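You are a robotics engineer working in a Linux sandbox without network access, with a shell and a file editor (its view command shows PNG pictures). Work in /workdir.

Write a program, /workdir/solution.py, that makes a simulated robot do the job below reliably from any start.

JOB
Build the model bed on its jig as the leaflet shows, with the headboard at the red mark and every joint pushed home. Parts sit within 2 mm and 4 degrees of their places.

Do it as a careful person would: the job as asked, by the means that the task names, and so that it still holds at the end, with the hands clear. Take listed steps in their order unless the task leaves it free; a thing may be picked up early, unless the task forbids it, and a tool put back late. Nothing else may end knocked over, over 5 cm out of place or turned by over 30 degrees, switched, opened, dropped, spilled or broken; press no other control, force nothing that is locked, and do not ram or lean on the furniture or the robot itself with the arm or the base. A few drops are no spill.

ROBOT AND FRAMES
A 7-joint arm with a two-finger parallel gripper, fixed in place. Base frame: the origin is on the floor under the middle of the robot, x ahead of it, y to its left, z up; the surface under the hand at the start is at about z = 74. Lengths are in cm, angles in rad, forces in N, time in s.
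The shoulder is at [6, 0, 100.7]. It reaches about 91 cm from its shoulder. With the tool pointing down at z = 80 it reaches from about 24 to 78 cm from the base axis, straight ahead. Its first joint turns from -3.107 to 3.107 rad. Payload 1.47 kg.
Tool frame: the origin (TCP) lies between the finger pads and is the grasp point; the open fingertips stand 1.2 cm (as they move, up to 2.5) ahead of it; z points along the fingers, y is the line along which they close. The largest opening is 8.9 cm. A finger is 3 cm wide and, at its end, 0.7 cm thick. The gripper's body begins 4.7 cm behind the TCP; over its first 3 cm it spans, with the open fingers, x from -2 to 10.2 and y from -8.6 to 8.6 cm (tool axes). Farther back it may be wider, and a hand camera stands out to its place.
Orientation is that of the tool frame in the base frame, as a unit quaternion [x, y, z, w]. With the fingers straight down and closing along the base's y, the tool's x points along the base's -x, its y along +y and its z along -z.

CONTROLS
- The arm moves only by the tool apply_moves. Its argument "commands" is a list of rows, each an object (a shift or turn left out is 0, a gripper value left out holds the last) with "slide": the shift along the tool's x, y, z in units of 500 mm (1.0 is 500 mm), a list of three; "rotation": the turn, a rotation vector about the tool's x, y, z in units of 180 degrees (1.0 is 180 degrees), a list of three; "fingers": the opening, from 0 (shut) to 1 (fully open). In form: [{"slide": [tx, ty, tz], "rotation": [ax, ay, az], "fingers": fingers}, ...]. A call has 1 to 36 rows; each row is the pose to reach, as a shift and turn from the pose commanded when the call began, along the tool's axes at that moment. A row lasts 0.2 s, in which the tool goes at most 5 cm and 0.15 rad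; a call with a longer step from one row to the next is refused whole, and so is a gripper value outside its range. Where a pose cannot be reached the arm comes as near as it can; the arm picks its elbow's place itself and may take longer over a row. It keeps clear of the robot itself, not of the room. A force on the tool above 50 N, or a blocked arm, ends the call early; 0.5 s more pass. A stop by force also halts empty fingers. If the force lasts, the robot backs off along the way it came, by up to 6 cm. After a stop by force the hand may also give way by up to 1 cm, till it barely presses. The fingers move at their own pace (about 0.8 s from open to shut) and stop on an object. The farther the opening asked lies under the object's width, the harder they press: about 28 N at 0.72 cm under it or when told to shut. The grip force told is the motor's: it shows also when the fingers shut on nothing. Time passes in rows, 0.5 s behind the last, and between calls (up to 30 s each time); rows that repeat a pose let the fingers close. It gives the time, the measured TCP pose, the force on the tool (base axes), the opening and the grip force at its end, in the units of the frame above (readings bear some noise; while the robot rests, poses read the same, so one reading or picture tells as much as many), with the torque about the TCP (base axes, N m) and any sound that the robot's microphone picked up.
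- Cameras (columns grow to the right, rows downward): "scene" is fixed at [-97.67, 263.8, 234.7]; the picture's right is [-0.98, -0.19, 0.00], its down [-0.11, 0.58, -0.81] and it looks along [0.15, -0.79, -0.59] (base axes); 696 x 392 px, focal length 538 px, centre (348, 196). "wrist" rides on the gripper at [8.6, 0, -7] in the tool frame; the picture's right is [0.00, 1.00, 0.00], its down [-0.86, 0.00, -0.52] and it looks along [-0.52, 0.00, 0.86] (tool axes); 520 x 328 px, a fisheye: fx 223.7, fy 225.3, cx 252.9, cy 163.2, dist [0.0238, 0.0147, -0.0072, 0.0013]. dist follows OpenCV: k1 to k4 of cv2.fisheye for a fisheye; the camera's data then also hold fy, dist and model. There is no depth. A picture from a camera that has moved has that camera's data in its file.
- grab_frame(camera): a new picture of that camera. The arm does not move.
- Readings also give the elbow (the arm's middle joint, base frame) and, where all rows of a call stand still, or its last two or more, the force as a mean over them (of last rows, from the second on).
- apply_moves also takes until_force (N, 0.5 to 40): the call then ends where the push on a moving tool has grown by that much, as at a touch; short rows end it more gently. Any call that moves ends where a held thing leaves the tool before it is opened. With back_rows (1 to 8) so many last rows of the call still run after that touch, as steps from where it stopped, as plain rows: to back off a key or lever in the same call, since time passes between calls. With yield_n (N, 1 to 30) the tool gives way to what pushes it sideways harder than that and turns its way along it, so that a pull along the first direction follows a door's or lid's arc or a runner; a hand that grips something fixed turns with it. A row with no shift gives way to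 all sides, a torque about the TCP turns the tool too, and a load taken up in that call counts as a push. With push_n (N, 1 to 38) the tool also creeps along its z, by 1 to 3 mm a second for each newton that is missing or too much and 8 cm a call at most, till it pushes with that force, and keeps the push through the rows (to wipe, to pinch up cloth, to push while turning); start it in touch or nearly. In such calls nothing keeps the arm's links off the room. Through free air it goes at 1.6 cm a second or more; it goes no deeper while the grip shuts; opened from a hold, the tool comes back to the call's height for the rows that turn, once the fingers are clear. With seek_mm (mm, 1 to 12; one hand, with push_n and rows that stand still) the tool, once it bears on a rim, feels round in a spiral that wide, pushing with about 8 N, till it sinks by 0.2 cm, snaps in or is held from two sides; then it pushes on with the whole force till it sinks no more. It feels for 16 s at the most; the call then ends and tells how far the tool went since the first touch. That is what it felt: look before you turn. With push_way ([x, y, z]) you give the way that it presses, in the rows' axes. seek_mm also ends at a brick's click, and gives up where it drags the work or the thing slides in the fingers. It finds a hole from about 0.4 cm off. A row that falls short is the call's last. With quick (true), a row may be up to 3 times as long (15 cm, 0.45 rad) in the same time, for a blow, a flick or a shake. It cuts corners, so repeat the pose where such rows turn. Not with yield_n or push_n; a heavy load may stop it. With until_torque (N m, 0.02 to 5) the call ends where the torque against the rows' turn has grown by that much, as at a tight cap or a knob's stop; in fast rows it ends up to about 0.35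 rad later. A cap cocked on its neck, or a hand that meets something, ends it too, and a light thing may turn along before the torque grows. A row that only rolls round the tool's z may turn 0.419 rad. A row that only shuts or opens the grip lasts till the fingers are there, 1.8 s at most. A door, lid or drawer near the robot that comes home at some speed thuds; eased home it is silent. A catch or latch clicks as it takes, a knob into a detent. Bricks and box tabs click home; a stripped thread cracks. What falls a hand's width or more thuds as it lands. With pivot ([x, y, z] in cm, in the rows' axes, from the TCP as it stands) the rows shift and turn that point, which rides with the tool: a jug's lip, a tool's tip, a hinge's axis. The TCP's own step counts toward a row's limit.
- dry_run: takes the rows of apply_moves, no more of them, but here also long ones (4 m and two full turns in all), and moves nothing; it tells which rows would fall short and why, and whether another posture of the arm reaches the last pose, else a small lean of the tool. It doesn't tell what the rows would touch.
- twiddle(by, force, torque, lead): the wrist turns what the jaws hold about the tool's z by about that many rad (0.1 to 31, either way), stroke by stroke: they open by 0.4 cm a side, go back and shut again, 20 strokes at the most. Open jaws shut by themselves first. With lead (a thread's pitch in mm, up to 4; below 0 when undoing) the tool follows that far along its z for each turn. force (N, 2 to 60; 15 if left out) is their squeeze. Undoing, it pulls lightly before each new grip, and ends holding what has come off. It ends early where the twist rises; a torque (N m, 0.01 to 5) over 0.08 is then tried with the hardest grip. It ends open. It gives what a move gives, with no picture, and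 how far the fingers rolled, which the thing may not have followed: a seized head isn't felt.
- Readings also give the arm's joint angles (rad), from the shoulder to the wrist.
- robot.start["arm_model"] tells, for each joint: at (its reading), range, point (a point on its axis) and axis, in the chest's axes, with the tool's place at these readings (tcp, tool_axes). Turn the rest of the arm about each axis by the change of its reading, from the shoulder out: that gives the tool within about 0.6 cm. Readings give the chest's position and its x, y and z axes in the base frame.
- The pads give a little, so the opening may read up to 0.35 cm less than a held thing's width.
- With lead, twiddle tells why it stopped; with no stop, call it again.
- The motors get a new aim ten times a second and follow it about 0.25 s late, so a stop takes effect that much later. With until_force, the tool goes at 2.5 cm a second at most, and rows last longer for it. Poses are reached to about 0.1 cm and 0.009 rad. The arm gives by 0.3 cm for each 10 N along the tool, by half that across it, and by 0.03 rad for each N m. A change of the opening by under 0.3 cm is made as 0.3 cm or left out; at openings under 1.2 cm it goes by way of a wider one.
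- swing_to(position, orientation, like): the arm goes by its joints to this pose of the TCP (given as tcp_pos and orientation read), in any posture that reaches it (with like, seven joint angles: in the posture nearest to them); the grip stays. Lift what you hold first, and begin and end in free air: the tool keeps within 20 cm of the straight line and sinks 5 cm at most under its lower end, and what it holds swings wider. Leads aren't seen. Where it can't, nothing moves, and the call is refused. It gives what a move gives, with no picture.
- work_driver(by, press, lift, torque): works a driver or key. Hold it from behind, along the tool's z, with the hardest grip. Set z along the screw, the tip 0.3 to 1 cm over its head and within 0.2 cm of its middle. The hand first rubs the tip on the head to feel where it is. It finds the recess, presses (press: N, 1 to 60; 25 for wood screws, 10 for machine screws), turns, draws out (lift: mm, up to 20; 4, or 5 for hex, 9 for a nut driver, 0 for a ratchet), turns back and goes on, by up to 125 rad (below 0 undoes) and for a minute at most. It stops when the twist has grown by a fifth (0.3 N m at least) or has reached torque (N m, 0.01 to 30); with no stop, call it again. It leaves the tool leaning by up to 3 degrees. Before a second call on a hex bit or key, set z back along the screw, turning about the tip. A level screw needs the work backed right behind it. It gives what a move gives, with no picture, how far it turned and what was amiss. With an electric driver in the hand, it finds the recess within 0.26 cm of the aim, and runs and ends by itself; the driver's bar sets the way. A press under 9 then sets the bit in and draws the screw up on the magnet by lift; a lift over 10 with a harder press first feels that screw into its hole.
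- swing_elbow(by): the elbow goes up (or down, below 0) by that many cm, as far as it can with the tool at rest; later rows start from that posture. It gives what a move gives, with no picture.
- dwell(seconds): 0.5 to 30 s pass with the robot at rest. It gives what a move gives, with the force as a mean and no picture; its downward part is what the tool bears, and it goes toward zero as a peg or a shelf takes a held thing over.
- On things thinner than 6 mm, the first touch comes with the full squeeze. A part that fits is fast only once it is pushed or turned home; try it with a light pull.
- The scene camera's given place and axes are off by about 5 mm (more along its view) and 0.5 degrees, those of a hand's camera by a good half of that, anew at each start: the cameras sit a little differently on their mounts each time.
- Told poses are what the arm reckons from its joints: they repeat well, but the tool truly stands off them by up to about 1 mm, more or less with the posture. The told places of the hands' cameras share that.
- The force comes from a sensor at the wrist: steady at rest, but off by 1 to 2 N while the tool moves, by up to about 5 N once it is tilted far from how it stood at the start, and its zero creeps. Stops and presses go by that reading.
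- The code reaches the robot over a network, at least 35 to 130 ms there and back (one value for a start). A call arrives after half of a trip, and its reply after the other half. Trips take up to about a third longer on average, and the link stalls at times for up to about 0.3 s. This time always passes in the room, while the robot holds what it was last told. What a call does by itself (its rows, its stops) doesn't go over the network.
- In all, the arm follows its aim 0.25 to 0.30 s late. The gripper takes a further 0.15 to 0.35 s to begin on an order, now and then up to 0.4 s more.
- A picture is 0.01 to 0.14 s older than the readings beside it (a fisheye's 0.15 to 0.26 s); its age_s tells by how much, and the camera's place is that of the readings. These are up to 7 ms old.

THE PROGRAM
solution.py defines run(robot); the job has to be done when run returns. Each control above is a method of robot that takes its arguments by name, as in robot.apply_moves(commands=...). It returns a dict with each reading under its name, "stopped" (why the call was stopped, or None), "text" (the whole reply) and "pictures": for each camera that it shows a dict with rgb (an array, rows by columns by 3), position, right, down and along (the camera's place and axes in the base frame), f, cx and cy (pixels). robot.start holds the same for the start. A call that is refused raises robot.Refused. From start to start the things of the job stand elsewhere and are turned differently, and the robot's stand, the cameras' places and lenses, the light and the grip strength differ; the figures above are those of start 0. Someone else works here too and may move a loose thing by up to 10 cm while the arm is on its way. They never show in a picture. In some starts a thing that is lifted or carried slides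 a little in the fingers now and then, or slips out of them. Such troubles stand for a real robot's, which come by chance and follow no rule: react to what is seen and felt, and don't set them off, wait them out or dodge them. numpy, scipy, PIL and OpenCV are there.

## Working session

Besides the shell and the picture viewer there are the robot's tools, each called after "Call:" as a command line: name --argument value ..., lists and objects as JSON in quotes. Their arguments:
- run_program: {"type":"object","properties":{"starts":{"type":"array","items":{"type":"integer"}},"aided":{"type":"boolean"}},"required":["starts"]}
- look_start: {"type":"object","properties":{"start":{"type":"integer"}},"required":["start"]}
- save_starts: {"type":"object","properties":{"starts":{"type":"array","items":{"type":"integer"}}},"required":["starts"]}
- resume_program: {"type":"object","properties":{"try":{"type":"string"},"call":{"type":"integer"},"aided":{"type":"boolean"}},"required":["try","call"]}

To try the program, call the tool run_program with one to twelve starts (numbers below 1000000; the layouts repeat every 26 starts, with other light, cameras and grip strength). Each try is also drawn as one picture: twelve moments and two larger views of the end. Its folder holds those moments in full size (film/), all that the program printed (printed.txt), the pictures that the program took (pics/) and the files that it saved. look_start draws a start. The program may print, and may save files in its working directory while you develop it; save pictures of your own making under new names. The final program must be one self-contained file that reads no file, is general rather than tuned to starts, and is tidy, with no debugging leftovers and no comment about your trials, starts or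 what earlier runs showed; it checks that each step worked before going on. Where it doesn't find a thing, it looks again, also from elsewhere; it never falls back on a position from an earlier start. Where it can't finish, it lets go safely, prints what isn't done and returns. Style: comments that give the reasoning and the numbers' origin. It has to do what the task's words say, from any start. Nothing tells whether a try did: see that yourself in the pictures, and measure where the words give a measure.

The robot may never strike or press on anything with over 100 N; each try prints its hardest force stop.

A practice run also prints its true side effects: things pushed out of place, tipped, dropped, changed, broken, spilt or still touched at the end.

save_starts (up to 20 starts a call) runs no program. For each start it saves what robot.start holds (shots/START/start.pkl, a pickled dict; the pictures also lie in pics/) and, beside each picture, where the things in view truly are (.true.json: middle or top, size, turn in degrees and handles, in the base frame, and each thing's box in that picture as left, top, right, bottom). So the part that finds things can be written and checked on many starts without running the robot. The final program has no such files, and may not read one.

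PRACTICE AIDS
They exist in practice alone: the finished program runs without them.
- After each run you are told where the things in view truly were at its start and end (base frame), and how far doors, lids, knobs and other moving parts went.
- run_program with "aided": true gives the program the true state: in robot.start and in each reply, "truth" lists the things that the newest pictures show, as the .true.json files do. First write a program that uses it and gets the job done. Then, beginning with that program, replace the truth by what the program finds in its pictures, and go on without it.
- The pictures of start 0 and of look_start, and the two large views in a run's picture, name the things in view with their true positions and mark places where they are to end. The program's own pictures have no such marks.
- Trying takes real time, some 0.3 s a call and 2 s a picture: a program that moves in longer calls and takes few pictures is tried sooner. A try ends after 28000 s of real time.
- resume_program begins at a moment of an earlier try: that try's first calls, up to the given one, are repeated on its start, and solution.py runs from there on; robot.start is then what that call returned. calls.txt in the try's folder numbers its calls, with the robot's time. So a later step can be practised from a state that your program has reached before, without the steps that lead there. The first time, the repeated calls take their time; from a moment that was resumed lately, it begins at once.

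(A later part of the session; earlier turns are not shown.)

```bash
cd /workdir && cat dev/src/50_plan.py
```

```text
# ----------------------------------------------------------------------------------------------
# Choosing grips and paths
# ----------------------------------------------------------------------------------------------

# part: the part's pose, turned by one of its symmetries; hold: the tool's pose in that frame;
# goal: the lay-by to take the part to, or None for its seat
Grip = collections.namedtuple("Grip", "cost part hold width opening goal")
LOOK_HEIGHT = 7.0       # from this far above its grip, the camera has a part's ends in view
WIDEST = 6.0            # leaves the fingers 1.4 cm a side
STOP_COST = 2.2         # a stop at a lay-by is about as bad as seating a part with a lean of 0.5 rad


@functools.lru_cache(None)
def grip_table(kind):
    """The grips tried on a part, as arrays in its frame: cost, tool pose, width, and the way that
    has to be up. Leaning the tool between the faces, or gripping off centre, brings far places
    within reach; leaning one way to take and the other way to put down turns a part over."""
    shape, rows = SHAPES[kind], []
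    for axes in QUARTER_TURNS:
        block = frame(axes, shape.centre)       # x along the pads, y across them, z up
        length, width, height = shape.extent(inverse(block))
        if width > WIDEST:
            continue
        spots = [x for x in np.arange(-9, 10) * 1.5 if x == 0 or abs(x) < length / 2 - 0.9]
        depths = {min(d, height - 0.2) for d in ((3.2, 2.2) if length < 4 else (2.0, 1.5, 1.1, 0.65))}
        # A slide along the pads shows only on an edge that runs across the top of the part.
        edges = carry(inverse(block), shape.points[np.abs(shape.tangents @ axes[:, 0]) < 0.5])
        marks = edges[edges[:, 2] > height / 2 - 0.01, 0]
        pads = np.stack(np.meshgrid(np.arange(-1.35, 1.5, 0.3), (0.05 - width / 2, width / 2 - 0.05),
                                    tip_reach(width) - np.arange(0.15, 3, 0.3)), -1)
        for lean in np.arange(-6, 8) * 0.15:
            tool = tool_pose((0, 0, 0), 0, lean) @ shift(z=-tip_reach(width))
            for along, depth in itertools.product(spots, depths):
                # The pads' lowest corner goes to the depth, and the middle of their hold on the spot.
                hold = block @ shift(along + 0.9 * np.sin(lean), 0, height / 2 - depth + 1.5 * abs(np.sin(lean))) @ tool
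                area = shape.solid(carry(hold, pads)).sum((1, 2)).min() * 0.3 ** 2
                # The picture ends 9.4 cm from an upright tool.
                blind = not ((marks > along - 1) & (marks < along + 9.4 + 8 * lean)).any()
                if area > 0.3:
                    cost = (along / 5) ** 2 + (max(depths) - depth) / 2 + 1.5 * blind + 0.2 / area
                    rows.append((cost, hold, width, axes[:, 2]))
    return [np.array(column) for column in zip(*rows)]


def turns_needed(shape, pose):
    """How many quarter turns between the fingers it takes to bring a part upright."""
    if max((pose @ symmetry)[2, 2] for symmetry in shape.symmetries) > 0.7:
        return 0
    up = np.abs(pose[2, :3]).argmax()
    return 1 if up < 2 and shape.size[1 - up] <= WIDEST else 2


class Planner:
    def __init__(self, arm, room, jig):
        self.arm, self.kinematics, self.room, self.jig = arm, arm.kinematics, room, jig

    def outward(self, pose, by):
        bearing = self.kinematics.bearing(pose[:3, 3])
        return shift(by * np.cos(bearing), by * np.sin(bearing)) @ pose

    def strain(self, tools, rise):
        """The cost of tool poses that are come at from so far above. Upright is best: the push
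        then runs along the fingers. So are a wrist near its middle and an arm not quite stretched."""
        spare = np.minimum(self.kinematics.spare(tools), self.kinematics.spare(shift(z=rise) @ tools))
        tilt, swivel = np.arccos(-tools[..., 2, 2].clip(-1, 1)), np.abs(self.kinematics.swivel(tools))
        cost = 4 * tilt ** 2 + 0.03 * swivel ** 4 + 0.2 * np.maximum(0, 2.5 - spare) ** 2
        return np.where((spare < 0.3) | (tilt > 1.1) | (swivel > 2.6), np.inf, cost)

    def clear(self, heights, tool, opening, margin=0.15):
        return self.room.headroom(heights, carry(tool, hand_points(round(opening, 1), margin))) > 0.05

    def reachable(self, heights, tool):
        """Whether the arm gets there with its forearm, 5 cm thick each way, clear as well. The
        wrist (joint 6) may straighten only where the distance asks for it."""
        joints = self.kinematics.solve(tool)
        if joints is None or joints[5] < (0.2 if self.kinematics.spare(tool) > 12 else -0.4):
            return False
        elbow, wrist = self.kinematics.forward(joints)[2][[3, 5]]
        forearm = np.linspace(elbow, wrist, 8)[:, None] + lattice((-5, -5, -5), (5, 5, 5), 1)
        return self.room.headroom(heights, forearm.reshape(-1, 3)) > 0

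    def grips(self, thing, heights, goals, rise):
        """For each goal that allows one, the easiest grip that takes the thing there."""
        table = grip_table(thing.kind)
        costs, holds, widths, _ = (column[table[3] @ thing.pose[2, :3] > 0.6] for column in table)
        tools = thing.pose @ holds
        costs = costs + self.strain(tools, LOOK_HEIGHT)
        for blocked in thing.blocked_grips:
            costs += 2 * (np.abs(tools - blocked)[:, :3, 3].max(1) < 1.2)

        @functools.lru_cache(None)
        def play(k):
            """The most that the fingers can open beyond the part, or 0 if the hand has no room."""
            most = 0
            for spare in (0.5, 0.9, 1.6):
                hand = carry(tools[k], hand_points(round(widths[k] + spare, 1), 0))
                if not self.clear(heights, tools[k], widths[k] + spare) or thing.distance(hand).min() < 0.2:
                    break
                most = spare
            return most if most and self.reachable(heights, tools[k]) else 0

        for goal in goals:
            ends = np.array([goal @ symmetry @ holds for symmetry in thing.shape.symmetries])
            totals, best = costs + self.strain(ends, rise), None
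            for s, k in np.argwhere(totals < np.inf)[totals[totals < np.inf].argsort()]:
                if best and best.cost <= totals[s, k]:
                    break
                if not (play(k) and self.clear(heights, ends[s, k], widths[k] + 0.6)):
                    continue
                cost = totals[s, k] + 0.15 / play(k) ** 2
                if (not best or cost < best.cost) and self.reachable(heights, ends[s, k]):
                    symmetry = thing.shape.symmetries[s]
                    best = Grip(cost, thing.pose @ inverse(symmetry), symmetry @ holds[k],
                                widths[k], widths[k] + play(k), goal)
            if best:
                yield best

    def lay_bys(self, shape, heights, most_turns):
        """Free places near the jig to put a part down, those farthest from everything first."""
        free = (heights <= self.room.bench) & self.room.used
        space = cv2.distanceTransform(free.astype(np.uint8), cv2.DIST_L2, 3) * self.room.CELL
        spots = np.array([(x, y, 0) for x in range(-26, 9, 2) for y in range(-28, 29, 2)]) + self.jig.centre
        places = []
        for attitude, yaw in itertools.product(shape.attitudes, (0, np.pi / 4)):
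            if turns_needed(shape, attitude) == most_turns:
                extent = shape.extent(attitude)
                pose = turn(z=yaw) @ attitude
                outline = carry(turn(z=yaw), lattice(-extent / 2 * (1, 1, 0), extent / 2 * (1, 1, 0), 1.5))
                room = self.room.read(space, (spots[:, None] + outline).reshape(-1, 3)).reshape(len(spots), -1).min(1)
                while room.max() > 1.5:
                    x, y, _ = spots[room.argmax()]
                    places.append((room.max(), shift(x, y, self.room.bench + extent[2] / 2) @ pose))
                    room[np.hypot(*(spots[:, :2] - (x, y)).T) < 10] = 0
        return [pose for _, pose in sorted(places, key=lambda place: -place[0])]

    def first_grip(self, thing, heights, step, most_stops=3):
        """The first grip of the easiest way to the step's seat, with the cost of the whole way.
        A part that is far off, or lies the wrong way up, is put down and taken again on the way."""
        best = next(self.grips(thing, heights, [self.jig.pose @ step.seat], step.entry + 2), None)
        best = best and best._replace(goal=None)
        for stops in range(1, most_stops + 1):
            if best and best.cost < STOP_COST * stops:
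                break
            ways = []
            # The last of three stops is upright and the one before on end; the first only brings it near.
            for grip in self.grips(thing, heights, self.lay_bys(thing.shape, heights, stops - 1)[:32], 2):
                onward = self.first_grip(Thing(thing.kind, grip.goal), heights, step, stops - 1)
                if onward:
                    ways.append(grip._replace(cost=STOP_COST + grip.cost / 4 + onward.cost))
                if len(ways) == 8 // stops:
                    break
            best = min(ways + [best] * bool(best), key=lambda way: way.cost, default=None)
        return best

    def drag(self, thing, heights):
        """For a part that is out of reach or too close to something: the tool pose that presses
        on it with a corner of the shut fingers, and the way to slide it. None if there is none."""
        shape, up = thing.shape, np.abs(thing.pose[2, :3]).argmax()
        top = thing.centre + thing.pose[:3, up] * np.sign(thing.pose[2, up]) * shape.size[up] / 2
        length = shape.size.max() * (up != shape.size.argmax())
        presses = [shift(*(top + along * length * thing.lengthwise))
                   @ tool_pose((0, 0, 0), self.kinematics.bearing(top) + yaw, lean) @ shift(1.5, 0, -tip_reach(0))
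                   for lean in (0.45, 0.75, 1.05) for along in (0, -0.2, 0.2, -0.4, 0.4) for yaw in (0, -0.6, 0.6, -1.2, 1.2)]
        presses = [tool for tool in presses if self.strain(tool, 2) < np.inf]
        core = carry(thing.pose, lattice(shape.low + 0.15, shape.high - 0.15, 0.5))
        ways = []
        for angle, distance in itertools.product(np.arange(16) * np.pi / 8, (1.5, 3, 5, 8, 12)):
            way = distance * np.array([np.cos(angle), np.sin(angle), 0])
            shifts = [shift(*(share * way)) for share in np.linspace(0, 1, int(distance * 2))]
            on_bench = self.room.read(self.room.used, thing.centre[None] + way) or way @ (self.jig.centre - thing.centre) > 0
            if not (on_bench and all(self.room.headroom(heights, carry(step, core)) > -0.2 for step in shifts)):
                continue
            press = next((tool for tool in presses if self.strain(shifts[-1] @ tool, 2) < np.inf
                          and all(self.clear(heights, step @ tool, 0) for step in shifts[::2] + shifts[-1:])), None)
            if press is None or not self.reachable(heights, press):
                continue
            there = Thing(thing.kind, shifts[-1] @ thing.pose)
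            grip = next(self.grips(there, heights, [there.pose], 2), None)
            # A part that is taller than it is long in that direction may tip. If no one drag
            # frees it, the one that brings it nearest is made.
            tipping = shape.size[up] / np.ptp(thing.corners() @ unit(way))
            ways.append(((grip.cost if grip else np.linalg.norm(there.centre - self.kinematics.shoulder))
                         + distance / 4 + 3 * tipping, press, way))
        return min(ways, key=lambda way: way[0])[1:] if ways else None

    def within_reach(self, pose):
        for _ in range(60):
            if self.kinematics.spare(pose) > 0.3:
                break
            pose = self.outward(pose, -0.5)
        return pose

    def vantage(self, tool, things):
        """The tool pose, drawn in till it can be reached with the open hand well clear of everything."""
        heights = cv2.dilate(self.room.heights(things), np.ones((41, 41)))
        tool = self.within_reach(tool)
        while self.room.headroom(heights, carry(tool, hand_points(FULL_OPENING, 0))) < 2:
            tool = self.within_reach(shift(z=1) @ self.outward(tool, -0.7))
        return tool

    def path(self, goal, things, body, least):
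        """Poses that take the body (points in the tool frame) up, across and down to the goal. The
        way across keeps 2 cm from all things and from the least height, but runs no higher than
        it has to: a part that slips then has only a short way to fall."""
        heights = np.maximum(cv2.dilate(self.room.heights(things), np.ones((31, 31))), least)
        start = self.arm.aim
        straight = [start] + self.arm.line(start, goal, 3)
        bow = np.sin(np.linspace(0, np.pi, len(straight)))

        def lifted(pose, level):
            return self.within_reach(shift(z=level - pose[2, 3]) @ pose)

        ways = []
        for pull in (0, 8, 16):     # a bow towards the robot leads round what stands at the back
            across = [self.outward(pose, -pull * share) for pose, share in zip(straight, bow)]
            levels = np.full(len(across), min(start[2, 3], goal[2, 3]))
            levels[[0, -1]] = start[2, 3], goal[2, 3]
            # The arm cuts corners by about one row, so a pose needs the room of its neighbours too.
            steps = np.abs(np.subtract.outer(*[np.arange(len(across))] * 2))
            for _ in range(40):
                smooth = (levels - 3 * np.maximum(steps - 1, 0)).max(1)
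                poses = [lifted(pose, level) for pose, level in zip(across, smooth)]
                short = np.array([2 - self.room.headroom(heights, carry(pose, body)) for pose in poses])
                if short.max() < 0.01:
                    ways.append((smooth.max() + pull / 2, poses))
                    break
                levels = np.where(short > 0, smooth + np.minimum(short, 2), levels)
        if not ways:
            raise Trouble("no free path")
        poses = min(ways, key=lambda way: way[0])[1]
        return poses[:1] + poses + poses[-1:] + [goal]
```

```bash
cd /workdir && sed -n 1,270p dev/src/60_build.py
```

```text
# ----------------------------------------------------------------------------------------------
# Building
# ----------------------------------------------------------------------------------------------

# Camera places 28 cm over the bench, with the hand's yaw and lean: three overlapping rows over
# all that the arm can reach, then two views with the hand turned, which show up the mount's error.
SURVEY = [(40, -30, -0.4, 0.25), (40, -8, 0, 0.2), (40, 14, 0, 0.2), (38, 36, 0.2, 0.25), (36, 58, 0.5, 0.25),
          (54, 60, 0.4, 0.5), (53, 42, 0.2, 0.4), (54, 24, 0, 0.35), (54, 2, 0, 0.35), (54, -22, -0.2, 0.4),
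          (62, -42, -0.4, 0.55), (71, -24, -0.2, 0.5), (71, -4, 0, 0.5), (70, 16, 0, 0.5), (67, 38, 0.2, 0.55),
          (54, 26, 1.7, 0), (54, 2, -1.4, 0)]
BENCH_HEIGHT = 74.0
HOME = 0.14         # a seated part reads up to 0.07 cm high, one caught in a lead-in 0.17 cm and more
TOLERANCE = 0.2     # the job's 2 mm ...
MOST_TURN = 0.07    # ... and 4 degrees
ATTEMPTS = 12       # for one step


def slid(change):
    """Whether a change of a part's pose in the fingers is more than a picture can be off."""
    return np.linalg.norm(change[:3]) > 0.3 or np.linalg.norm(change[3:]) > 0.035


class Builder:
    def __init__(self, robot):
        self.robot, self.arm = robot, Arm(robot)
        self.camera = Camera(robot.start["pictures"]["wrist"], self.arm.pose)
        self.jig = self.surveyed = self.room = self.planner = None
        self.loose, self.built = [], {}     # the parts on the bench, and those seated by step
        self.held = self.hold = None        # the part in the fingers, and the tool's pose in its frame
        self.width = 0                      # of the part between the fingers
        self.lost_at = None                 # where a part was last seen that has to be looked for
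        self.reseated = collections.Counter()

    @property
    def assembly(self):
        return [self.jig, *self.built.values()]

    @property
    def scene(self):
        return self.assembly + self.loose

    def others(self, thing):
        return [other for other in self.scene if other is not thing]

    def around(self, thing, reach=15):
        return [thing] + [other for other in self.others(thing) if other.distance(thing.centre) < reach]

    def missing(self):
        known = collections.Counter(thing.kind for thing in self.scene)
        return list((collections.Counter(step.kind for step in STEPS) - known).elements())

    # ---- Looking ----

    def look(self):
        # A picture is up to 0.26 s old; the rest at the end of each move covers that.
        picture = self.robot.grab_frame(camera="wrist")["pictures"]["wrist"]
        return View(self.camera, picture["rgb"], self.arm.pose, self.arm.opening)

    def camera_at(self, x, y, z, yaw, lean):
        tool = tool_pose((0, 0, 0), yaw, lean)
        return shift(*((x, y, z) - carry(tool, self.camera.mount[:3, 3]))) @ tool

    def survey(self):
        """Find the jig, the parts and whatever else is in the way. If something is missed, the
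        round is made again from a few centimetres aside."""
        arm, views = self.arm, []
        arm.move(shift(z=max(0, BENCH_HEIGHT + 28 - arm.pose[2, 3])) @ arm.aim, opening=FULL_OPENING)
        arm.swing(tool_pose((44, np.clip(arm.pose[1, 3], -15, 15), BENCH_HEIGHT + 30), 0, 0.2))
        for aside in (0, -7, 7):
            for x, y, yaw, lean in SURVEY:
                arm.move(self.camera_at(x - abs(aside) / 2, y + aside, BENCH_HEIGHT + 28, yaw, lean), step=4.8, rest=1)
                views.append(self.look())
            dump("survey", views)  #D
            self.jig = find_jig(views, BENCH_HEIGHT)
            if self.jig is None:
                continue
            fit(views, [Body([self.jig], (1, 1, 0.5, 0.001, 0.001, 0.1))], [self.jig],
                (12, 10, 8, 6, 5, 4, 3, 3, 2), calibrate=True)
            bench = self.jig.pose[2, 3]
            self.loose = search(views, Plan(views, *BENCH_AREA, bench + 0.9), bench,
                                [step.kind for step in STEPS], [self.jig])
            log("survey", len(self.loose))  #D
            if len(self.loose) == len(STEPS):
                break
        if self.jig is None or not self.loose or not borne_out(views, self.jig, self.scene):
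            raise Trouble("the jig and the kit were not found")
        fit(views, [Body([thing], (1, 1, 0.5, 0.003, 0.003, 0.1)) for thing in self.scene], self.scene,
            (6, 5, 4, 3, 3, 2, 2, 2, 2), calibrate=True)
        for thing in self.loose:
            self.tell_side(nearest_views(views, thing, 6), thing)
        self.surveyed = self.jig.pose
        self.room = Room(Plan(views, *BENCH_AREA, self.jig.pose[2, 3]), self.jig, self.loose)
        self.planner = Planner(arm, self.room, self.jig)
        log("survey", twist(self.jig.pose), self.camera.mount[:3, 3])  #D

    def tell_side(self, views, thing):
        """Turn a part over or end for end if its pockets show that way. Says whether it did."""
        shape, rest = thing.shape, self.around(thing)[1:]
        before, gains = merit(views, thing, rest + [thing]), []
        for axes in QUARTER_TURNS:
            flip = frame(axes, shape.centre) @ shift(*-shape.centre)
            if (shape.extent(flip) == shape.size).all() and not any(np.allclose(flip, same) for same in shape.symmetries):
                turned = Thing(thing.kind, thing.pose @ flip)
                # Turning over is the less likely, so it takes clear evidence.
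                doubt = 1 if turned.pose[2, 2] > thing.pose[2, 2] - 1 else 12
                gains.append((merit(views, turned, rest + [turned]) - before - doubt, turned.pose))
        gain, pose = max(gains, key=lambda option: option[0], default=(0, None))
        if gains and gain > -6: log(f"  side {thing.kind} {gain:.1f}")  #D
        if gain > 0:
            thing.pose = pose
        return gain > 0

    def look_from(self, spot, height):
        """A view from so high over the spot, or from as near to that as the arm can go: it cannot
        fold up closer than 34 cm to its shoulder, and leans the hand out for far spots."""
        kinematics = self.arm.kinematics
        bearing, radius = kinematics.bearing(spot), max(34, np.linalg.norm(spot - kinematics.shoulder[:2]))
        x, y = kinematics.shoulder[:2] + radius * np.array([np.cos(bearing), np.sin(bearing)])
        tool = self.camera_at(x, y, self.room.bench + height, bearing / 2, 0.3 if radius < 56 else 0.5)
        self.travel(self.planner.vantage(tool, self.scene), FULL_OPENING)
        view = self.look()
        snap(view, self.scene)  #D
        return view

    def look_round(self, place):
        return [self.look_from(place[:2] + aside, 24) for aside in ((-3, -9), (7, -6), (7, 6), (-3, 9), (-9, 0))]

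    def find_again(self):
        """Look round the place where a part went missing, then farther and farther from it,
        till all parts are accounted for."""
        place = self.lost_at
        views = self.look_round(place)
        spots = sorted((np.array(spot[:2]) for spot in SURVEY), key=lambda spot: np.linalg.norm(spot - place[:2]))
        for more in ([], spots[:6], spots[6:]):
            views += [self.look_from(spot, 28) for spot in sorted(more, key=self.arm.kinematics.bearing)]
            self.take_stock(views)
            if self.missing():
                plan = Plan(views, *BENCH_AREA, self.room.bench + 0.7)
                self.loose += search(views, plan, self.room.bench, self.missing(), self.scene, any_way=True)
            log(" find again", place, self.missing())  #D
            if not self.missing():
                break
        self.lost_at = None

    def take_stock(self, views):
        """Forget the parts that are no longer where they were; a seated one that has only been
        disturbed counts as loose again. Parts that others rest on cannot have moved by themselves."""
        self.find_work(views, self.jig.centre)
        for thing in list(self.loose):
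            near, around = nearest_views(views, thing, 4), self.around(thing)
            if evidence(near, thing, around)[1].sum() > 150 and not borne_out(near, thing, around):
                before = thing.pose
                refine(near, thing, around, LYING)
                if not borne_out(near, thing, around):
                    thing.pose = before
                    if gone(near, thing, around) or thing.distance(views[0].pose[:3, 3]) < 28:
                        log("  FORGET", thing.kind, thing.centre, evs(near, thing, around))  #D
                        self.loose.remove(thing)
        for step, thing in reversed(list(self.built.items())):
            # A step that has been built on is not taken back; from afar, 2 mm cannot be told.
            near = [view for view in nearest_views(views, thing, 5) if thing.distance(view.pose[:3, 3]) < 28]
            if self.built_on(step) or len(near) < 3 or self.reseated[step] == 3:
                continue
            self.find_work(near, thing.centre)
            seen, right = self.measure(near, thing)
            if not right:
                log("  UNSEATED", step.name)  #D
                self.reseated[step] += 1
                del self.built[step]
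                self.loose += [seen] * bool(seen)

    def built_on(self, step):
        thing = self.built[step]
        later = [self.built[other] for other in STEPS[STEPS.index(step) + 1:] if other in self.built]
        return any(thing.distance(carry(other.pose, other.shape.points)).min() < 0.1 for other in later)

    def measure(self, views, thing):
        """A seated part as it is seen (None if it is not), and whether that is within the tolerance."""
        seen = Thing(thing.kind, thing.pose)
        scene = self.others(thing) + [seen]
        refine(views, seen, scene, (0.2, 0.2, 0.15, 0.02, 0.02, 0.02))
        off, turned = seen.centre - thing.centre, np.linalg.norm(twist(inverse(thing.pose) @ seen.pose)[3:])
        log(f"  measure {thing.kind} {len(views)}", off, f"{turned:.3f}", evs(views, seen, scene))  #D
        if not borne_out(views, seen, scene):
            return None, False
        # It cannot be lower than its seat, and one end can be high without the middle showing it.
        lift = (seen.corners() - thing.corners())[:, 2].max()
        within = np.hypot(*off[:2]) < TOLERANCE and lift < TOLERANCE and turned < MOST_TURN
        return seen, within or merit(views, seen, scene) < merit(views, thing, self.scene)

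    def find_work(self, views, near):
        """The tool stands up to a millimetre off its reading, by an amount that depends on the
        posture; so the work is fitted afresh, as it appears from here."""
        self.jig.pose = self.surveyed
        for step, thing in self.built.items():
            thing.pose = self.surveyed @ step.seat
        body = Body(self.assembly, (0.15, 0.15, 0.1, 0.002, 0.002, 0.004), shift(*near))
        fit(views, [body], self.scene + [self.held] * bool(self.held), (6, 4, 3, 2, 2, 2))
        self.work = body.moved  #D

    def sight(self):
        """Find the held part and the work in one picture. Says whether the part was made out.
        One picture tells the part's distance only to about 0.3 cm, so it is taken to sit as it
        was gripped unless it has clearly slid."""
        view, held, tool = self.look(), self.held, self.arm.pose
        pads = tool @ shift(z=tip_reach(self.arm.opening) - 1)
        expected = held.pose = tool @ inverse(self.hold)
        fit([view], [Body([held], (0.06, 0.08, 0.03, 0.01, 0.005, 0.005), pads)], [held], (8, 6, 4, 3, 2, 2))
        steady, guesses = borne_out([view], held, [held]), []
        for tilt, sink in [(0, 0)] if steady else itertools.product(np.arange(-6, 7) * 0.12, (0, 0.6, 1.2)):
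            guess = Thing(held.kind, shift(z=-sink) @ pads @ turn(y=tilt) @ inverse(pads) @ expected)
            refine([view], guess, [guess], (0.5, 0.08, 0.4, 0.01, 0.08, 0.005), pads)
            guesses.append((merit([view], guess, [guess]), guess.pose))
        score, pose = max(guesses, key=lambda guess: guess[0])
        change = twist(inverse(pads) @ pose @ inverse(held.pose) @ pads)
        log("  free", change[[0, 2, 4]], f"gain {score - merit([view], held, [held]):.1f}", steady)  #D
        if not steady or (slid(change) and score > merit([view], held, [held]) + 3):
            log("  SLID")  #D
            held.pose = pose
        self.find_work([view], held.centre)
        snap(view, self.assembly + [held])  #D
        log("  hand", twist(inverse(pads) @ held.pose @ inverse(expected) @ pads), "work", self.work[:3], evs([view], held, [held]))  #D
        if not borne_out([view], held, [held]):
            return False
        self.hold = inverse(held.pose) @ tool
        return True

    # ---- Moving ----

    def move(self, *goals, **options):
        """A move with a check that the part is still in the fingers; returns why it stopped."""
        why = self.arm.move(*goals, **options)
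        if self.held and abs(self.arm.opening - self.width) > 0.4:
            log("  DROP", self.held.kind, why, self.arm.opening, self.arm.pose[:3, 3], self.arm.reply["clock"])  #D
            self.lost_at, self.held = carry(self.arm.pose @ inverse(self.hold), self.held.shape.centre), None
            # What fell may lie anywhere below, so the hand goes straight up before anything else.
            self.arm.move(self.planner.within_reach(shift(z=LOOK_HEIGHT) @ self.arm.aim), step=2, opening=self.width + 0.7)
            raise Trouble("a part slipped out of the fingers")
        return why

    def route(self, goal, opening=None):
        body = hand_points(round(max(self.arm.opening, opening or 0), 1), 0)
        if self.held:
            shape = self.held.shape
            body = np.vstack([body, carry(inverse(self.hold), lattice(shape.low, shape.high, 1))])
        # Loose parts may have been moved, so the empty hand stays above the tallest of them throughout.
        least = max([self.room.bench] + [thing.corners()[:, 2].max() for thing in self.loose if not self.held])
        return self.planner.path(goal, self.scene, body, least)

    def travel(self, goal, opening=None):
        arm, way = self.arm, self.route(goal, opening)
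        # A swing goes high, so with a part in the fingers it is made only if it has to be.
        if arm.twisting(way) > (2 if self.held else 0.9):
            self.swing_towards(goal)
            way = self.route(goal, opening)
        why = self.move(*way, step=4.8, rest=1, opening=opening)
        if why:
            log("  TRAVEL", why, arm.pose[:3, 3], arm.joints)  #D
            self.move(self.planner.within_reach(shift(z=LOOK_HEIGHT) @ arm.aim), step=2)
            raise Trouble(f"stopped on the way: {why}")
        arm.settle()

    def swing_towards(self, goal):
        """Get into the plain posture by the joints, 50 cm from the shoulder and 32 cm over the
        bench: there a swing's 20 cm of leeway and 5 cm of sinking meet nothing."""
        arm, kinematics = self.arm, self.arm.kinematics

        def aloft(pose):
            bearing = kinematics.bearing(pose[:3, 3])
            spot = kinematics.shoulder[:2] + 50 * np.array([np.cos(bearing), np.sin(bearing)])
```

```bash
cd /workdir && sed -n 271,530p dev/src/60_build.py; cat dev/src/70_run.py
```

```text
            return frame(pose[:3, :3], (*spot, self.room.bench + 32))

        log("  SWING", arm.pose[:3, 3], goal[:3, 3], arm.joints)  #D
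        self.move(*self.route(aloft(arm.aim)), step=4.8)
        for pose in (goal, arm.aim):
            try:
                return arm.swing(aloft(pose))
            except Trouble as trouble:
                print(f"No swing: {trouble}")

    def align(self, pose):
        """Bring the held part to the pose. The arm lands within about half a millimetre of its
        aim, which is all the play that the joints have, so it corrects by its readings."""
        arm, shape = self.arm, self.held.shape
        foot = corners(shape.low, shape.high)[::2]
        for _ in range(3):
            now = arm.pose @ inverse(self.hold)
            miss = np.abs(carry(inverse(pose) @ now, foot) - foot).max(0)
            if miss[:2].max() < 0.06 and miss[2] < 0.2:
                break
            self.move(pose @ inverse(now) @ arm.aim, step=1, rest=1)
        log("  align", _, twist(inverse(pose) @ arm.pose @ inverse(self.hold)))  #D

    def above(self, pose):
        """How far the held part is above the pose."""
        centre = self.held.shape.centre
        return carry(self.arm.pose @ inverse(self.hold), centre)[2] - carry(pose, centre)[2]

    def lower(self, pose, force):
        """Straight down till the part bears with the force; returns how far above the pose that is.
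        At 1.25 cm a second the stop's lag adds about 4 N."""
        why = self.move(shift(z=-self.above(pose) - 1) @ self.arm.aim, step=0.25, rest=1, until_force=force)
        log("  lower", why and why[:18], twist(inverse(pose) @ self.arm.pose @ inverse(self.hold)), self.arm.force)  #D
        return self.above(pose)

    # ---- Handling ----

    def look_closely(self, thing):
        """From just above a loose part: see that it and its neighbours lie as believed."""
        views, around = [self.look()], self.around(thing)
        for other in around:
            if other in self.loose and (other is thing or evidence(views, other, around)[1].sum() > 100):
                before = other.pose
                refine(views, other, around, (0.3, 0.3, 0.05, 0.004, 0.004, 0.03))
                if other is thing or not borne_out(views, other, around):  #D
                    log("  see", other.kind, other is thing, evs(views, other, around))  #D
                if not borne_out(views, other, around):
                    other.pose = before
                    if other is thing or gone(views, other, around):
                        snap(views[0], around)  #D
                        self.lose(other)
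                        raise Trouble("a part is not where it was")
        snap(views[0], around)  #D
        if self.tell_side(views, thing):
            raise Trouble("a part lies the other way round")

    def lose(self, thing):
        self.lost_at = thing.centre
        self.loose.remove(thing)

    def pick(self, thing, grip):
        arm, planned = self.arm, thing.pose
        self.travel(shift(z=LOOK_HEIGHT) @ grip.part @ grip.hold, grip.opening)
        self.look_closely(thing)
        part = thing.pose @ inverse(planned) @ grip.part
        tool = part @ grip.hold
        if not self.planner.clear(self.room.heights(self.others(thing)), tool, grip.opening, 0.05):
            raise Trouble("the fingers have no room")
        over = thing.corners()[:, 2].max() + 1 - carry(tool, hand_points(round(grip.opening, 1), 0))[:, 2].min()
        why = (arm.move(shift(z=min(over, LOOK_HEIGHT)) @ tool, step=3)
               or arm.move(tool, step=0.4, rest=1, until_force=5))
        if why:
            thing.blocked_grips.append(tool)
        else:
            arm.follow([arm.aim], opening=0)
        log(" pick", thing.kind, f"cost {grip.cost:.1f} tilt {np.arccos(-tool[2, 2].clip(-1, 1)):.2f} moved", twist(inverse(planned) @ thing.pose)[[0, 1, 5]], why and why[:60], "w", arm.opening, arm.reply["finger_force"], arm.pose[:3, 3] - tool[:3, 3])  #D
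        self.loose.remove(thing)
        self.held, self.hold, self.width = thing, inverse(part) @ arm.pose, grip.width
        thing.pose = part
        # Someone may have moved it even while the hand came down.
        if why or abs(arm.opening - grip.width) > 0.3 or not self.sight():
            thing.pose, self.lost_at = part, thing.centre
            self.loose.append(thing)
            self.let_go(grip.opening)
            raise Trouble("the grip missed")

    def let_go(self, opening):
        self.held = None
        self.arm.follow([self.arm.aim], opening=opening)
        self.arm.move(self.planner.within_reach(shift(z=LOOK_HEIGHT) @ self.arm.aim), step=2, rest=1)

    def drag(self, thing, tool, way):
        """Slide a part over the bench under a fingertip. Pressing 0.15 cm past the touch gives
        about 3 N, and the part lags some 0.3 cm behind the hand."""
        arm = self.arm
        self.travel(self.planner.within_reach(shift(z=LOOK_HEIGHT) @ tool), 0)
        arm.move(shift(z=2) @ tool, shift(z=0.8) @ tool, step=2)
        touched = arm.move(shift(z=-0.7) @ tool, step=0.25, rest=1, until_force=4)
        log(" drag", thing.kind, way, touched and touched[:20], arm.pose[:3, 3] - tool[:3, 3])  #D
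        if touched:
            pressed = shift(z=-0.15) @ arm.aim
            arm.move(pressed, rest=1)
            arm.move(shift(*(way + 0.3 * unit(way))) @ pressed, step=0.5, rest=1, until_force=15)
        self.lose(thing)
        arm.move(self.planner.within_reach(shift(z=LOOK_HEIGHT) @ arm.aim), step=2)
        self.find_again()

    def set_down(self, place):
        held, planned = self.held, self.hold
        self.travel(shift(z=2.5) @ place @ self.hold)
        if not self.sight():
            self.lost_at = place[:3, 3]
        elif slid(twist(inverse(planned) @ self.hold)):
            raise Trouble("the part has slid in the fingers")
        touched = self.move(shift(z=0.5) @ place @ self.hold, step=0.5, rest=1, until_force=6)
        if touched or abs(self.lower(place, 3)) > 0.5:
            self.lost_at = place[:3, 3]
        held.pose, held.blocked_grips = place, []
        self.loose.append(held)
        self.let_go(self.width + 1)

    def put_aside(self):
        """Put the held part down on a free place: upright if the grip allows it, and with the
        fingers clear of the bench if it can be."""
        shape, heights, planner = self.held.shape, self.room.heights(self.scene), self.planner
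        for gap, turns in itertools.product((0, 2), range(3)):
            places = [place @ symmetry for place in planner.lay_bys(shape, heights, turns)[:32]
                      for symmetry in shape.symmetries]
            for place in sorted(places, key=lambda place: np.round(planner.strain(place @ self.hold, 2))):
                tool = shift(z=gap) @ place @ self.hold
                if (planner.strain(tool, 2) < np.inf and planner.clear(heights, tool, self.width + 1)
                        and planner.reachable(heights, tool)):
                    return self.set_down(place)
        raise Trouble("there is no place to put the part down")

    def fetch(self, step):
        """Take a part for the step, in a grip that can seat it; by way of lay-bys if need be."""
        for _ in range(6):
            things = [thing for thing in self.loose if thing.kind == step.kind]
            if not things:
                self.lost_at = self.jig.centre
                raise Trouble(f"no {step.kind} was found")
            # One that has fallen onto something is in the way, so it comes first.
            things = [thing for thing in things if thing.centre[2] - np.ptp(thing.corners()[:, 2]) / 2 > self.room.bench + 0.5
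                      or np.abs(thing.pose[2, :3]).max() < 0.999] or things
            heights = {thing: self.room.heights(self.others(thing)) for thing in things}
            for most_stops in range(4):
                ways = [(self.planner.first_grip(thing, heights[thing], step, most_stops), thing) for thing in things]
                grip, thing = min(ways, key=lambda way: way[0].cost if way[0] else np.inf)
                if grip and grip.cost < STOP_COST * (most_stops + 1):
                    break
            if grip is None:
                drags = ((thing, self.planner.drag(thing, heights[thing])) for thing in things)
                thing, drag = next((option for option in drags if option[1]), (None, None))
                if drag is None:
                    break
                self.drag(thing, *drag)
                continue
            self.pick(thing, grip)
            if grip.goal is None:
                return
            self.set_down(grip.goal)
            if self.lost_at is not None:
                self.find_again()
        raise Trouble(f"the {step.kind} cannot be gripped")

    def seat(self, step):
        """Slide the held part into its joints and push it home. They have hardly any play, so a
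        part that bears on a rim feels its way in; if that fails, it is lifted and sighted anew."""
        arm, held = self.arm, self.held
        self.travel(shift(z=step.entry + 2) @ self.jig.pose @ step.seat @ self.hold)
        height = step.entry + 0.3
        for attempt in range(4):
            if not self.sight():
                raise Trouble("the part in the fingers cannot be made out")
            seat = self.jig.pose @ step.seat
            if not (self.planner.clear(self.room.heights(self.scene), shift(z=0.4) @ seat @ self.hold, arm.opening, 0)
                    and self.planner.strain(seat @ self.hold, height) < np.inf):
                raise Trouble("the part has slid too far in the fingers")
            self.align(shift(z=height) @ seat)
            checkpoint(self, "hover")  #D
            left = self.lower(seat, 7)
            # Cross rails and posts meet two rims, one below the other.
            for _ in range(2):
                before = left
                for ease in (arm.wiggle, arm.feel_round):
                    if left > max(HOME, before - 0.3):
                        ease()
                        log("  EASE", ease.__name__, twist(inverse(seat) @ arm.pose @ inverse(self.hold)), arm.force, arm.reply["clock"], arm.reply["stopped"])  #D
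                        left = self.lower(seat, 7)
                if left > before - 0.15:
                    break
            # A part may have slid a little unseen; so one that stops only that much short for the
            # second time is let go of, and the check decides.
            if left < (0.35 if attempt else HOME):
                self.let_go(self.width + 0.7)
                held.pose = seat
                self.built[step] = held
                return left < HOME
            height = min(left + 0.6, step.entry + 0.3)
            self.move(shift(z=height - self.above(seat) + 0.3) @ arm.aim, step=0.5, rest=1)
            arm.settle()
        raise Trouble("the part does not go in")

    def check(self, step, felt_home):
        """With the hand lifted, the part has to show where it belongs. In doubt, look from all round."""
        views, thing = [self.look()], self.built[step]
        self.find_work(views, thing.centre)
        snap(views[0], self.assembly)  #D
        if not (self.measure(views, thing)[1] and felt_home):
            self.take_stock(self.look_round(thing.centre))
            if step not in self.built:
                self.lost_at = thing.centre if self.missing() else None
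                raise Trouble("the part does not sit right")

    def build(self):
        """Always the first step of the leaflet that is not done, till none is left and all looks right."""
        troubles = collections.Counter()
        while True:
            step = next((step for step in STEPS if step not in self.built), None)
            name = step.name if step else "last look"
            log(name, self.arm.reply["clock"]); checkpoint(self, "step")  #D
            try:
                if self.held:
                    self.put_aside()
                elif self.lost_at is not None:
                    self.find_again()
                elif step:
                    self.fetch(step)
                    self.check(step, self.seat(step))
                else:
                    self.take_stock(self.look_round(self.jig.centre))
                    if len(self.built) == len(STEPS):
                        return
            except Trouble as trouble:
                log(" TROUBLE", trouble)  #D
                print(f"{name}: {trouble}")
                troubles[name] += 1
                if troubles[name] == ATTEMPTS:
                    return

    def withdraw(self):
        """Leave nothing in the fingers, and the hand high above the bench."""
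        arm = self.arm
        if self.held:
            try:
                self.put_aside()
            except Trouble:
                arm.move(shift(z=self.room.bench - arm.aim[2, 3]) @ arm.aim, step=0.4, until_force=3)
                self.let_go(self.width + 1)
        if self.planner:
            arm.move(self.planner.within_reach(shift(z=max(0, self.room.bench + 28 - arm.aim[2, 3])) @ arm.aim))


def run(robot):
    robot = Counted(robot)  #D
    builder = Builder(robot)
    for stage in ((builder.survey, builder.build), (builder.withdraw,)):
        try:
            for action in stage:
                action()
        except Trouble as trouble:
            print(f"Stopped: {trouble}")
    undone = [step.name for step in STEPS if step not in builder.built]
    print("Not done: " + ", ".join(undone) if undone else "The bed is built.")
```

```bash
cd /workdir && grep -h -B1 "SLID" runs/020_*/log.txt runs/017_*/log.txt | grep free | head -60; echo; cat runs/020_*/log.txt | grep "free" | awk '{print $(NF-1), $NF}' | sort -n | tail -30 | tr '\n' ';'; echo; cat runs/020_*/log.txt | grep -c free; grep -h TROUBLE runs/020_*/log.txt
```

```text
  free [ 0.06   0.333 -0.001] gain 9.0 True
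  free [ 0.17  -0.205 -0.053] gain 3.1 True
  free [-0.145  0.189  0.038] gain 5.3 True
  free [ 0.042  0.392 -0.006] gain 7.0 True
  free [1.811 0.039 0.   ] gain 9.6 False
  free [ 0.301  0.06  -0.017] gain 5.1 False
  free [ 0.211 -0.204 -0.057] gain 7.3 True
  free [ 1.436  0.195 -0.011] gain 26.8 False
  free [1.287 0.291 0.046] gain 16.1 False
  free [ 0.11  -0.225 -0.04 ] gain 6.1 False
  free [-0.019  0.455 -0.059] gain 29.2 False
  free [ 1.375  0.281 -0.002] gain 27.0 False
  free [-0.195  2.417  0.026] gain 42.6 False
  free [ 1.071  0.225 -0.011] gain 23.6 True
  free [ 1.322  0.121 -0.002] gain 23.2 False

3.3 True;3.3 True;3.3 True;3.4 True;3.4 True;3.5 True;3.7 True;3.9 True;4.0 True;4.1 True;4.3 True;4.4 True;4.5 True;4.8 True;4.9 True;4.9 True;5.3 True;5.6 True;6.1 True;6.3 True;6.4 True;6.6 True;6.8 True;6.8 True;7.0 True;7.0 True;7.2 True;7.8 True;9.0 True;9.6 False;
274
 TROUBLE a part is not where it was
 TROUBLE the grip missed
 TROUBLE the part has slid in the fingers
 TROUBLE a part is not where it was
 TROUBLE the grip missed
```

```bash
cd /workdir && cat runs/020_start13/log.txt | cut -c1-190 | sed -n 1,150p
```

```text
survey 20
survey [58.842 12.557 73.816 -0.     0.001  1.572] [ 8.47   0.512 -6.78 ]
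right foot leg 46.1
   <checkpoint step call 37>
  see leg True ev 121/153 38/43
   [v1 call 39]
 pick leg cost 0.1 tilt 0.00 moved [-0.037  0.088 -0.   ] None w 3.19 28.1 [ 0.023 -0.018 -0.103]
  free [-0.015  0.016  0.002] gain 1.9 True
   [v2 call 43]
  hand [-0.014  0.072 -0.001 -0.001 -0.    -0.002] work [-0.004 -0.02   0.026] ev 76/110 26/30
  free [ 0.015 -0.017 -0.002] gain -0.7 True
   [v3 call 45]
  hand [ 0.007  0.011 -0.001  0.    -0.    -0.001] work [-0.047 -0.007  0.014] ev 80/110 24/30
  align 1 [-0.033  0.035  0.029  0.003  0.004  0.002]
   <checkpoint hover call 46>
  lower stopped in row 8:  [-0.054  0.085 -0.022  0.005  0.002  0.002] [-0.2  0.2  0.3]
   [v4 call 50]
  measure leg 1 [-0.013 -0.01  -0.061] 0.010 ev 115/150 28/33
right head leg 95.3
   <checkpoint step call 50>
  see leg True ev 117/152 34/43
   [v5 call 52]
 pick leg cost 0.1 tilt 0.00 moved [-0.058 -0.019 -0.004] None w 3.19 28.2 [ 0.057 -0.042  0.032]
  free [-0.027  0.023  0.001] gain 0.2 True
   [v6 call 56]
  hand [-0.044  0.08  -0.005  0.    -0.     0.001] work [-0.05  -0.009  0.002] ev 70/110 24/30
  free [-0.013  0.014  0.002] gain 2.2 True
   [v7 call 58]
  hand [-0.     0.002  0.002  0.     0.     0.001] work [-0.089 -0.061  0.023] ev 70/110 27/30
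  align 1 [ 0.043  0.053 -0.026  0.001  0.001  0.   ]
   <checkpoint hover call 59>
  lower stopped in row 8:  [ 0.033  0.023 -0.027 -0.001  0.001  0.   ] [0.  0.  0.2]
   [v8 call 63]
  measure leg 1 [-0.002 -0.002 -0.058] 0.002 ev 116/151 28/33
left foot leg 116.8
   <checkpoint step call 63>
  see leg True ev 124/152 35/43
   [v9 call 65]
 pick leg cost 0.1 tilt 0.00 moved [-0.062 -0.025  0.   ] None w 3.19 28.2 [ 0.011  0.028 -0.014]
  free [-0.048  0.044  0.004] gain 0.3 True
   [v10 call 69]
  hand [-0.023  0.048  0.001  0.003  0.    -0.002] work [ 0.033 -0.059  0.022] ev 81/110 23/30
  free [ 0.036 -0.052 -0.013] gain 1.6 True
   [v11 call 71]
  hand [-0.001  0.006 -0.002 -0.    -0.     0.   ] work [-0.041 -0.034  0.01 ] ev 76/110 22/30
  align 2 [-0.034  0.099 -0.009  0.006  0.007  0.004]
   <checkpoint hover call 74>
  lower stopped in row 8:  [-0.045  0.09  -0.009  0.006  0.005  0.004] [-0.1  0.2  0.6]
   [v12 call 78]
  measure leg 1 [-0.019 -0.01  -0.069] 0.008 ev 109/150 28/33
left head leg 140.0
   <checkpoint step call 78>
  see leg True ev 130/153 34/43
   [v13 call 80]
 pick leg cost 0.1 tilt 0.00 moved [0.021 0.044 0.001] None w 3.19 27.7 [ 0.065  0.008 -0.018]
  free [-0.04  0.02  0.01] gain 4.9 True
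   [v14 call 84]
  hand [-0.07  -0.003 -0.021  0.001  0.001  0.001] work [-0.005  0.011  0.005] ev 68/110 24/30
  free [ 0.005 -0.008  0.003] gain 0.7 True
   [v15 call 86]
  hand [-0.007 -0.007 -0.006  0.004  0.001  0.   ] work [ 0.016 -0.016  0.04 ] ev 77/110 25/30
  align 1 [-0.055  0.008  0.018 -0.    -0.003 -0.003]
   <checkpoint hover call 87>
  lower stopped in row 5:  [-0.005  0.018  0.648 -0.    -0.003 -0.003] [-0.2 -0.1  0.2]
  EASE wiggle [ 0.056  0.047  0.588  0.002 -0.003 -0.003] [-4.8 -0.9  7.9] 162.9 None
  lower stopped in row 3:  [ 0.056  0.047  0.578 -0.    -0.003 -0.003] [-0.5 -0.5  0.9]
  EASE feel_round [ 0.015  0.148 -0.072 -0.006 -0.003  0.013] [ 0.1 -0.3  0. ] 167.6 stopped in row 3: it sank and bears again, or is held from two sides; the commanded pose is now the measu
  lower stopped in row 3:  [ 0.025  0.127 -0.072 -0.006 -0.003  0.013] [ 0.3 -0.2  0.1]
   [v16 call 95]
  measure leg 1 [-0.018  0.008 -0.005] 0.014 ev 121/151 26/33
right side rail 171.7
   <checkpoint step call 95>
  see side rail True ev 172/195 37/43
   [v17 call 97]
 pick side rail cost 0.2 tilt 0.00 moved [0.033 0.001 0.   ] None w 1.2 28.1 [-0.035  0.023 -0.009]
  free [-0.05   0.037 -0.012] gain 2.1 True
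   [v18 call 101]
  hand [-0.031  0.014 -0.001  0.    -0.001 -0.001] work [ 0.056 -0.056 -0.008] ev 59/69 15/19
  free [ 0.02  -0.027  0.006] gain 0.3 True
   [v19 call 103]
  hand [ 0.003  0.001 -0.01   0.002  0.001  0.001] work [ 0.007  0.039 -0.008] ev 59/69 15/19
  align 2 [-0.01   0.039  0.067 -0.002  0.002 -0.   ]
   <checkpoint hover call 105>
  lower stopped in row 14: [-0.001 -0.031  0.047 -0.002  0.002 -0.   ] [0.3 0.  0.4]
   [v20 call 109]
  measure side rail 1 [ 0.009  0.    -0.011] 0.007 ev 168/195 36/43
left side rail 195.2
   <checkpoint step call 109>
  see side rail True ev 293/337 41/44
   [v21 call 111]
 pick side rail cost 0.2 tilt 0.00 moved [ 0.008 -0.068  0.003] None w 1.2 27.9 [-0.046  0.066  0.077]
  free [-0.022 -0.012 -0.008] gain 2.8 True
   [v22 call 115]
  hand [-0.025  0.002 -0.007 -0.001 -0.    -0.001] work [0.034 0.009 0.025] ev 67/97 13/17
  free [ 0.015 -0.042  0.001] gain 1.7 True
   [v23 call 117]
  hand [ 0.003  0.001 -0.008 -0.001  0.    -0.001] work [0.014 0.04  0.063] ev 66/97 14/17
  align 2 [-0.036 -0.02   0.051  0.005 -0.     0.003]
   <checkpoint hover call 120>
  lower stopped in row 15: [ 0.034  0.05  -0.079  0.005 -0.    -0.   ] [-0.2 -0.2  0.6]
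   [v24 call 124]
  measure side rail 1 [-0.01  -0.025 -0.072] 0.011 ev 201/227 39/44
foot rail 217.2
   <checkpoint step call 124>
  see foot rail True ev 135/151 7/10
   [v25 call 126]
  side foot rail -3.6
 pick foot rail cost 0.1 tilt 0.00 moved [-0.068  0.054  0.   ] None w 1.2 27.8 [ 0.007  0.    -0.043]
  free [ 0.007 -0.028 -0.012] gain 2.5 True
   [v26 call 130]
  hand [-0.004  0.061  0.003  0.001 -0.001  0.001] work [-0.067 -0.008  0.018] ev 42/46 2/2
  free [ 0.063 -0.027  0.007] gain 0.5 True
   [v27 call 132]
  hand [ 0.005 -0.004 -0.003  0.     0.001  0.001] work [-0.035  0.008  0.005] ev 38/46 2/2
  align 2 [ 0.029 -0.017  0.01  -0.008  0.002  0.003]
   <checkpoint hover call 134>
  lower stopped in row 15: [ 0.005 -0.027 -0.01  -0.008 -0.     0.003] [ 0.4 -0.4  0.5]
   [v28 call 138]
  measure foot rail 1 [-0.067  0.008 -0.098] 0.010 ev 125/151 8/10
head rail 239.4
   <checkpoint step call 138>
  see head rail True ev 135/160 28/34
   [v29 call 140]
 pick head rail cost 0.1 tilt 0.00 moved [ 0.071 -0.006 -0.003] None w 1.2 27.8 [ 0.004 -0.057 -0.065]
  free [-0.019  0.02  -0.003] gain 0.8 True
   [v30 call 144]
  hand [-0.039  0.111  0.001  0.001 -0.     0.003] work [-0.04  -0.077  0.042] ev 43/52 15/17
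  free [ 0.029 -0.033  0.004] gain 1.0 True
   [v31 call 146]
  hand [ 0.008  0.005 -0.005 -0.001  0.001  0.   ] work [-0.011 -0.034 -0.007] ev 41/52 13/17
  align 2 [-0.093 -0.018 -0.011  0.001  0.     0.   ]
   <checkpoint hover call 149>
  lower stopped in row 10: [-0.026  0.003  1.149  0.001 -0.002  0.   ] [-0.3 -0.1  0.3]
  EASE wiggle [-0.025  0.072  0.029  0.001 -0.006  0.   ] [-4.1 -2.7  8.1] 262.8 None
  lower stopped in row 4:  [-0.021  0.066  0.018 -0.001 -0.004  0.   ] [-0.4 -0.4  1. ]
   [v32 call 155]
  measure head rail 1 [ 0.008 -0.017  0.013] 0.003 ev 123/158 25/34
centre beam 266.9
   <checkpoint step call 155>
  see beam True ev 141/152 8/8
   [v33 call 157]
 pick beam cost 0.5 tilt 0.15 moved [-0.455  0.008  0.002] None w 1.2 27.6 [-0.052  0.041  0.03 ]
  free [ 0.023  0.088 -0.002] gain 3.3 True
   [v34 call 161]
  hand [ 0.019  0.005  0.003  0.001 -0.    -0.002] work [-0.016 -0.023  0.057] ev 48/52 4/4
  free [ 0.06   0.333 -0.001] gain 9.0 True
  SLID
   [v35 call 163]
  hand [ 0.076 -0.022  0.336  0.    -0.002 -0.001] work [ 0.058 -0.008  0.063] ev 43/54 4/4
  align 2 [-0.128  0.005  0.072  0.002  0.007 -0.005]
```

```bash
cd /workdir && for r in runs/020_*; do grep -A9 "SLID" $r/log.txt | grep -v "^   \[v\|checkpoint" | cut -c1-150; echo ---- $r; done
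```

```text
---- runs/020_start12
  SLID
  hand [ 0.076 -0.022  0.336  0.    -0.002 -0.001] work [ 0.058 -0.008  0.063] ev 43/54 4/4
  align 2 [-0.128  0.005  0.072  0.002  0.007 -0.005]
  lower stopped in row 11: [-0.137  0.008  0.378 -0.     0.013 -0.007] [0.2 0.  0.9]
  EASE wiggle [-0.08  -0.107  0.332 -0.006  0.007 -0.002] [-1.2 -0.4  6.7] 291.8 None
  lower stopped in row 3:  [-0.109 -0.087  0.332 -0.006  0.007 -0.002] [-0.1 -0.4  0.5]
  EASE feel_round [ 0.308  0.174 -0.612 -0.005 -0.037 -0.01 ] [ 0.3 -0.2  1.1] 298.3 stopped in row 3: it sank and bears again, or is held from two si
  lower stopped in row 3:  [ 0.307  0.164 -0.612 -0.005 -0.037 -0.01 ] [ 0.3 -0.3  0.8]
---- runs/020_start13
  SLID
  hand [ 0.153  0.089 -0.208  0.002 -0.054 -0.003] work [0. 0. 0.] ev 89/148 11/15
  free [-0.145  0.189  0.038] gain 5.3 True
  SLID
  hand [-0.128 -0.004  0.194 -0.005  0.039 -0.001] work [ 0.033 -0.019  0.037] ev 102/148 11/15
 TROUBLE the part has slid in the fingers
right post 493.9
  free [-0.076  0.087  0.021] gain -0.9 True
  hand [-0.008 -0.009 -0.001 -0.003  0.    -0.001] work [-0.002  0.102 -0.035] ev 103/148 10/15
  lower stopped in row 5:  [-0.005  0.033  0.027 -0.004  0.001 -0.001] [-0.2 -0.1  1.7]
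---- runs/020_start14
  SLID
  hand [ 0.041  0.029  0.398 -0.002 -0.006  0.   ] work [ 0.    -0.009  0.009] ev 63/66 5/5
  free [-0.03   0.03   0.003] gain -0.0 True
  hand [ 0.001  0.018  0.     0.002  0.    -0.001] work [-0.059  0.018  0.029] ev 64/71 5/5
  lower stopped in row 5:  [ 0.007 -0.038 -0.266  0.002 -0.002  0.001] [-0.1  0.7  1. ]
  SWING [44.68 -2.32 84.05] [47.754 -5.442 83.647] [ 0.75  -0.185 -0.618  2.738 -1.564  0.675  2.267]
  see slat True ev 106/114 15/16
---- runs/020_start6
---- runs/020_start7
  SLID
  hand [ 1.811  0.019  0.042 -0.    -0.    -0.005] work [ 0.009 -0.007 -0.026] ev 47/60 0/5
 TROUBLE the grip missed
slat 1 465.6
---- runs/020_start9
```

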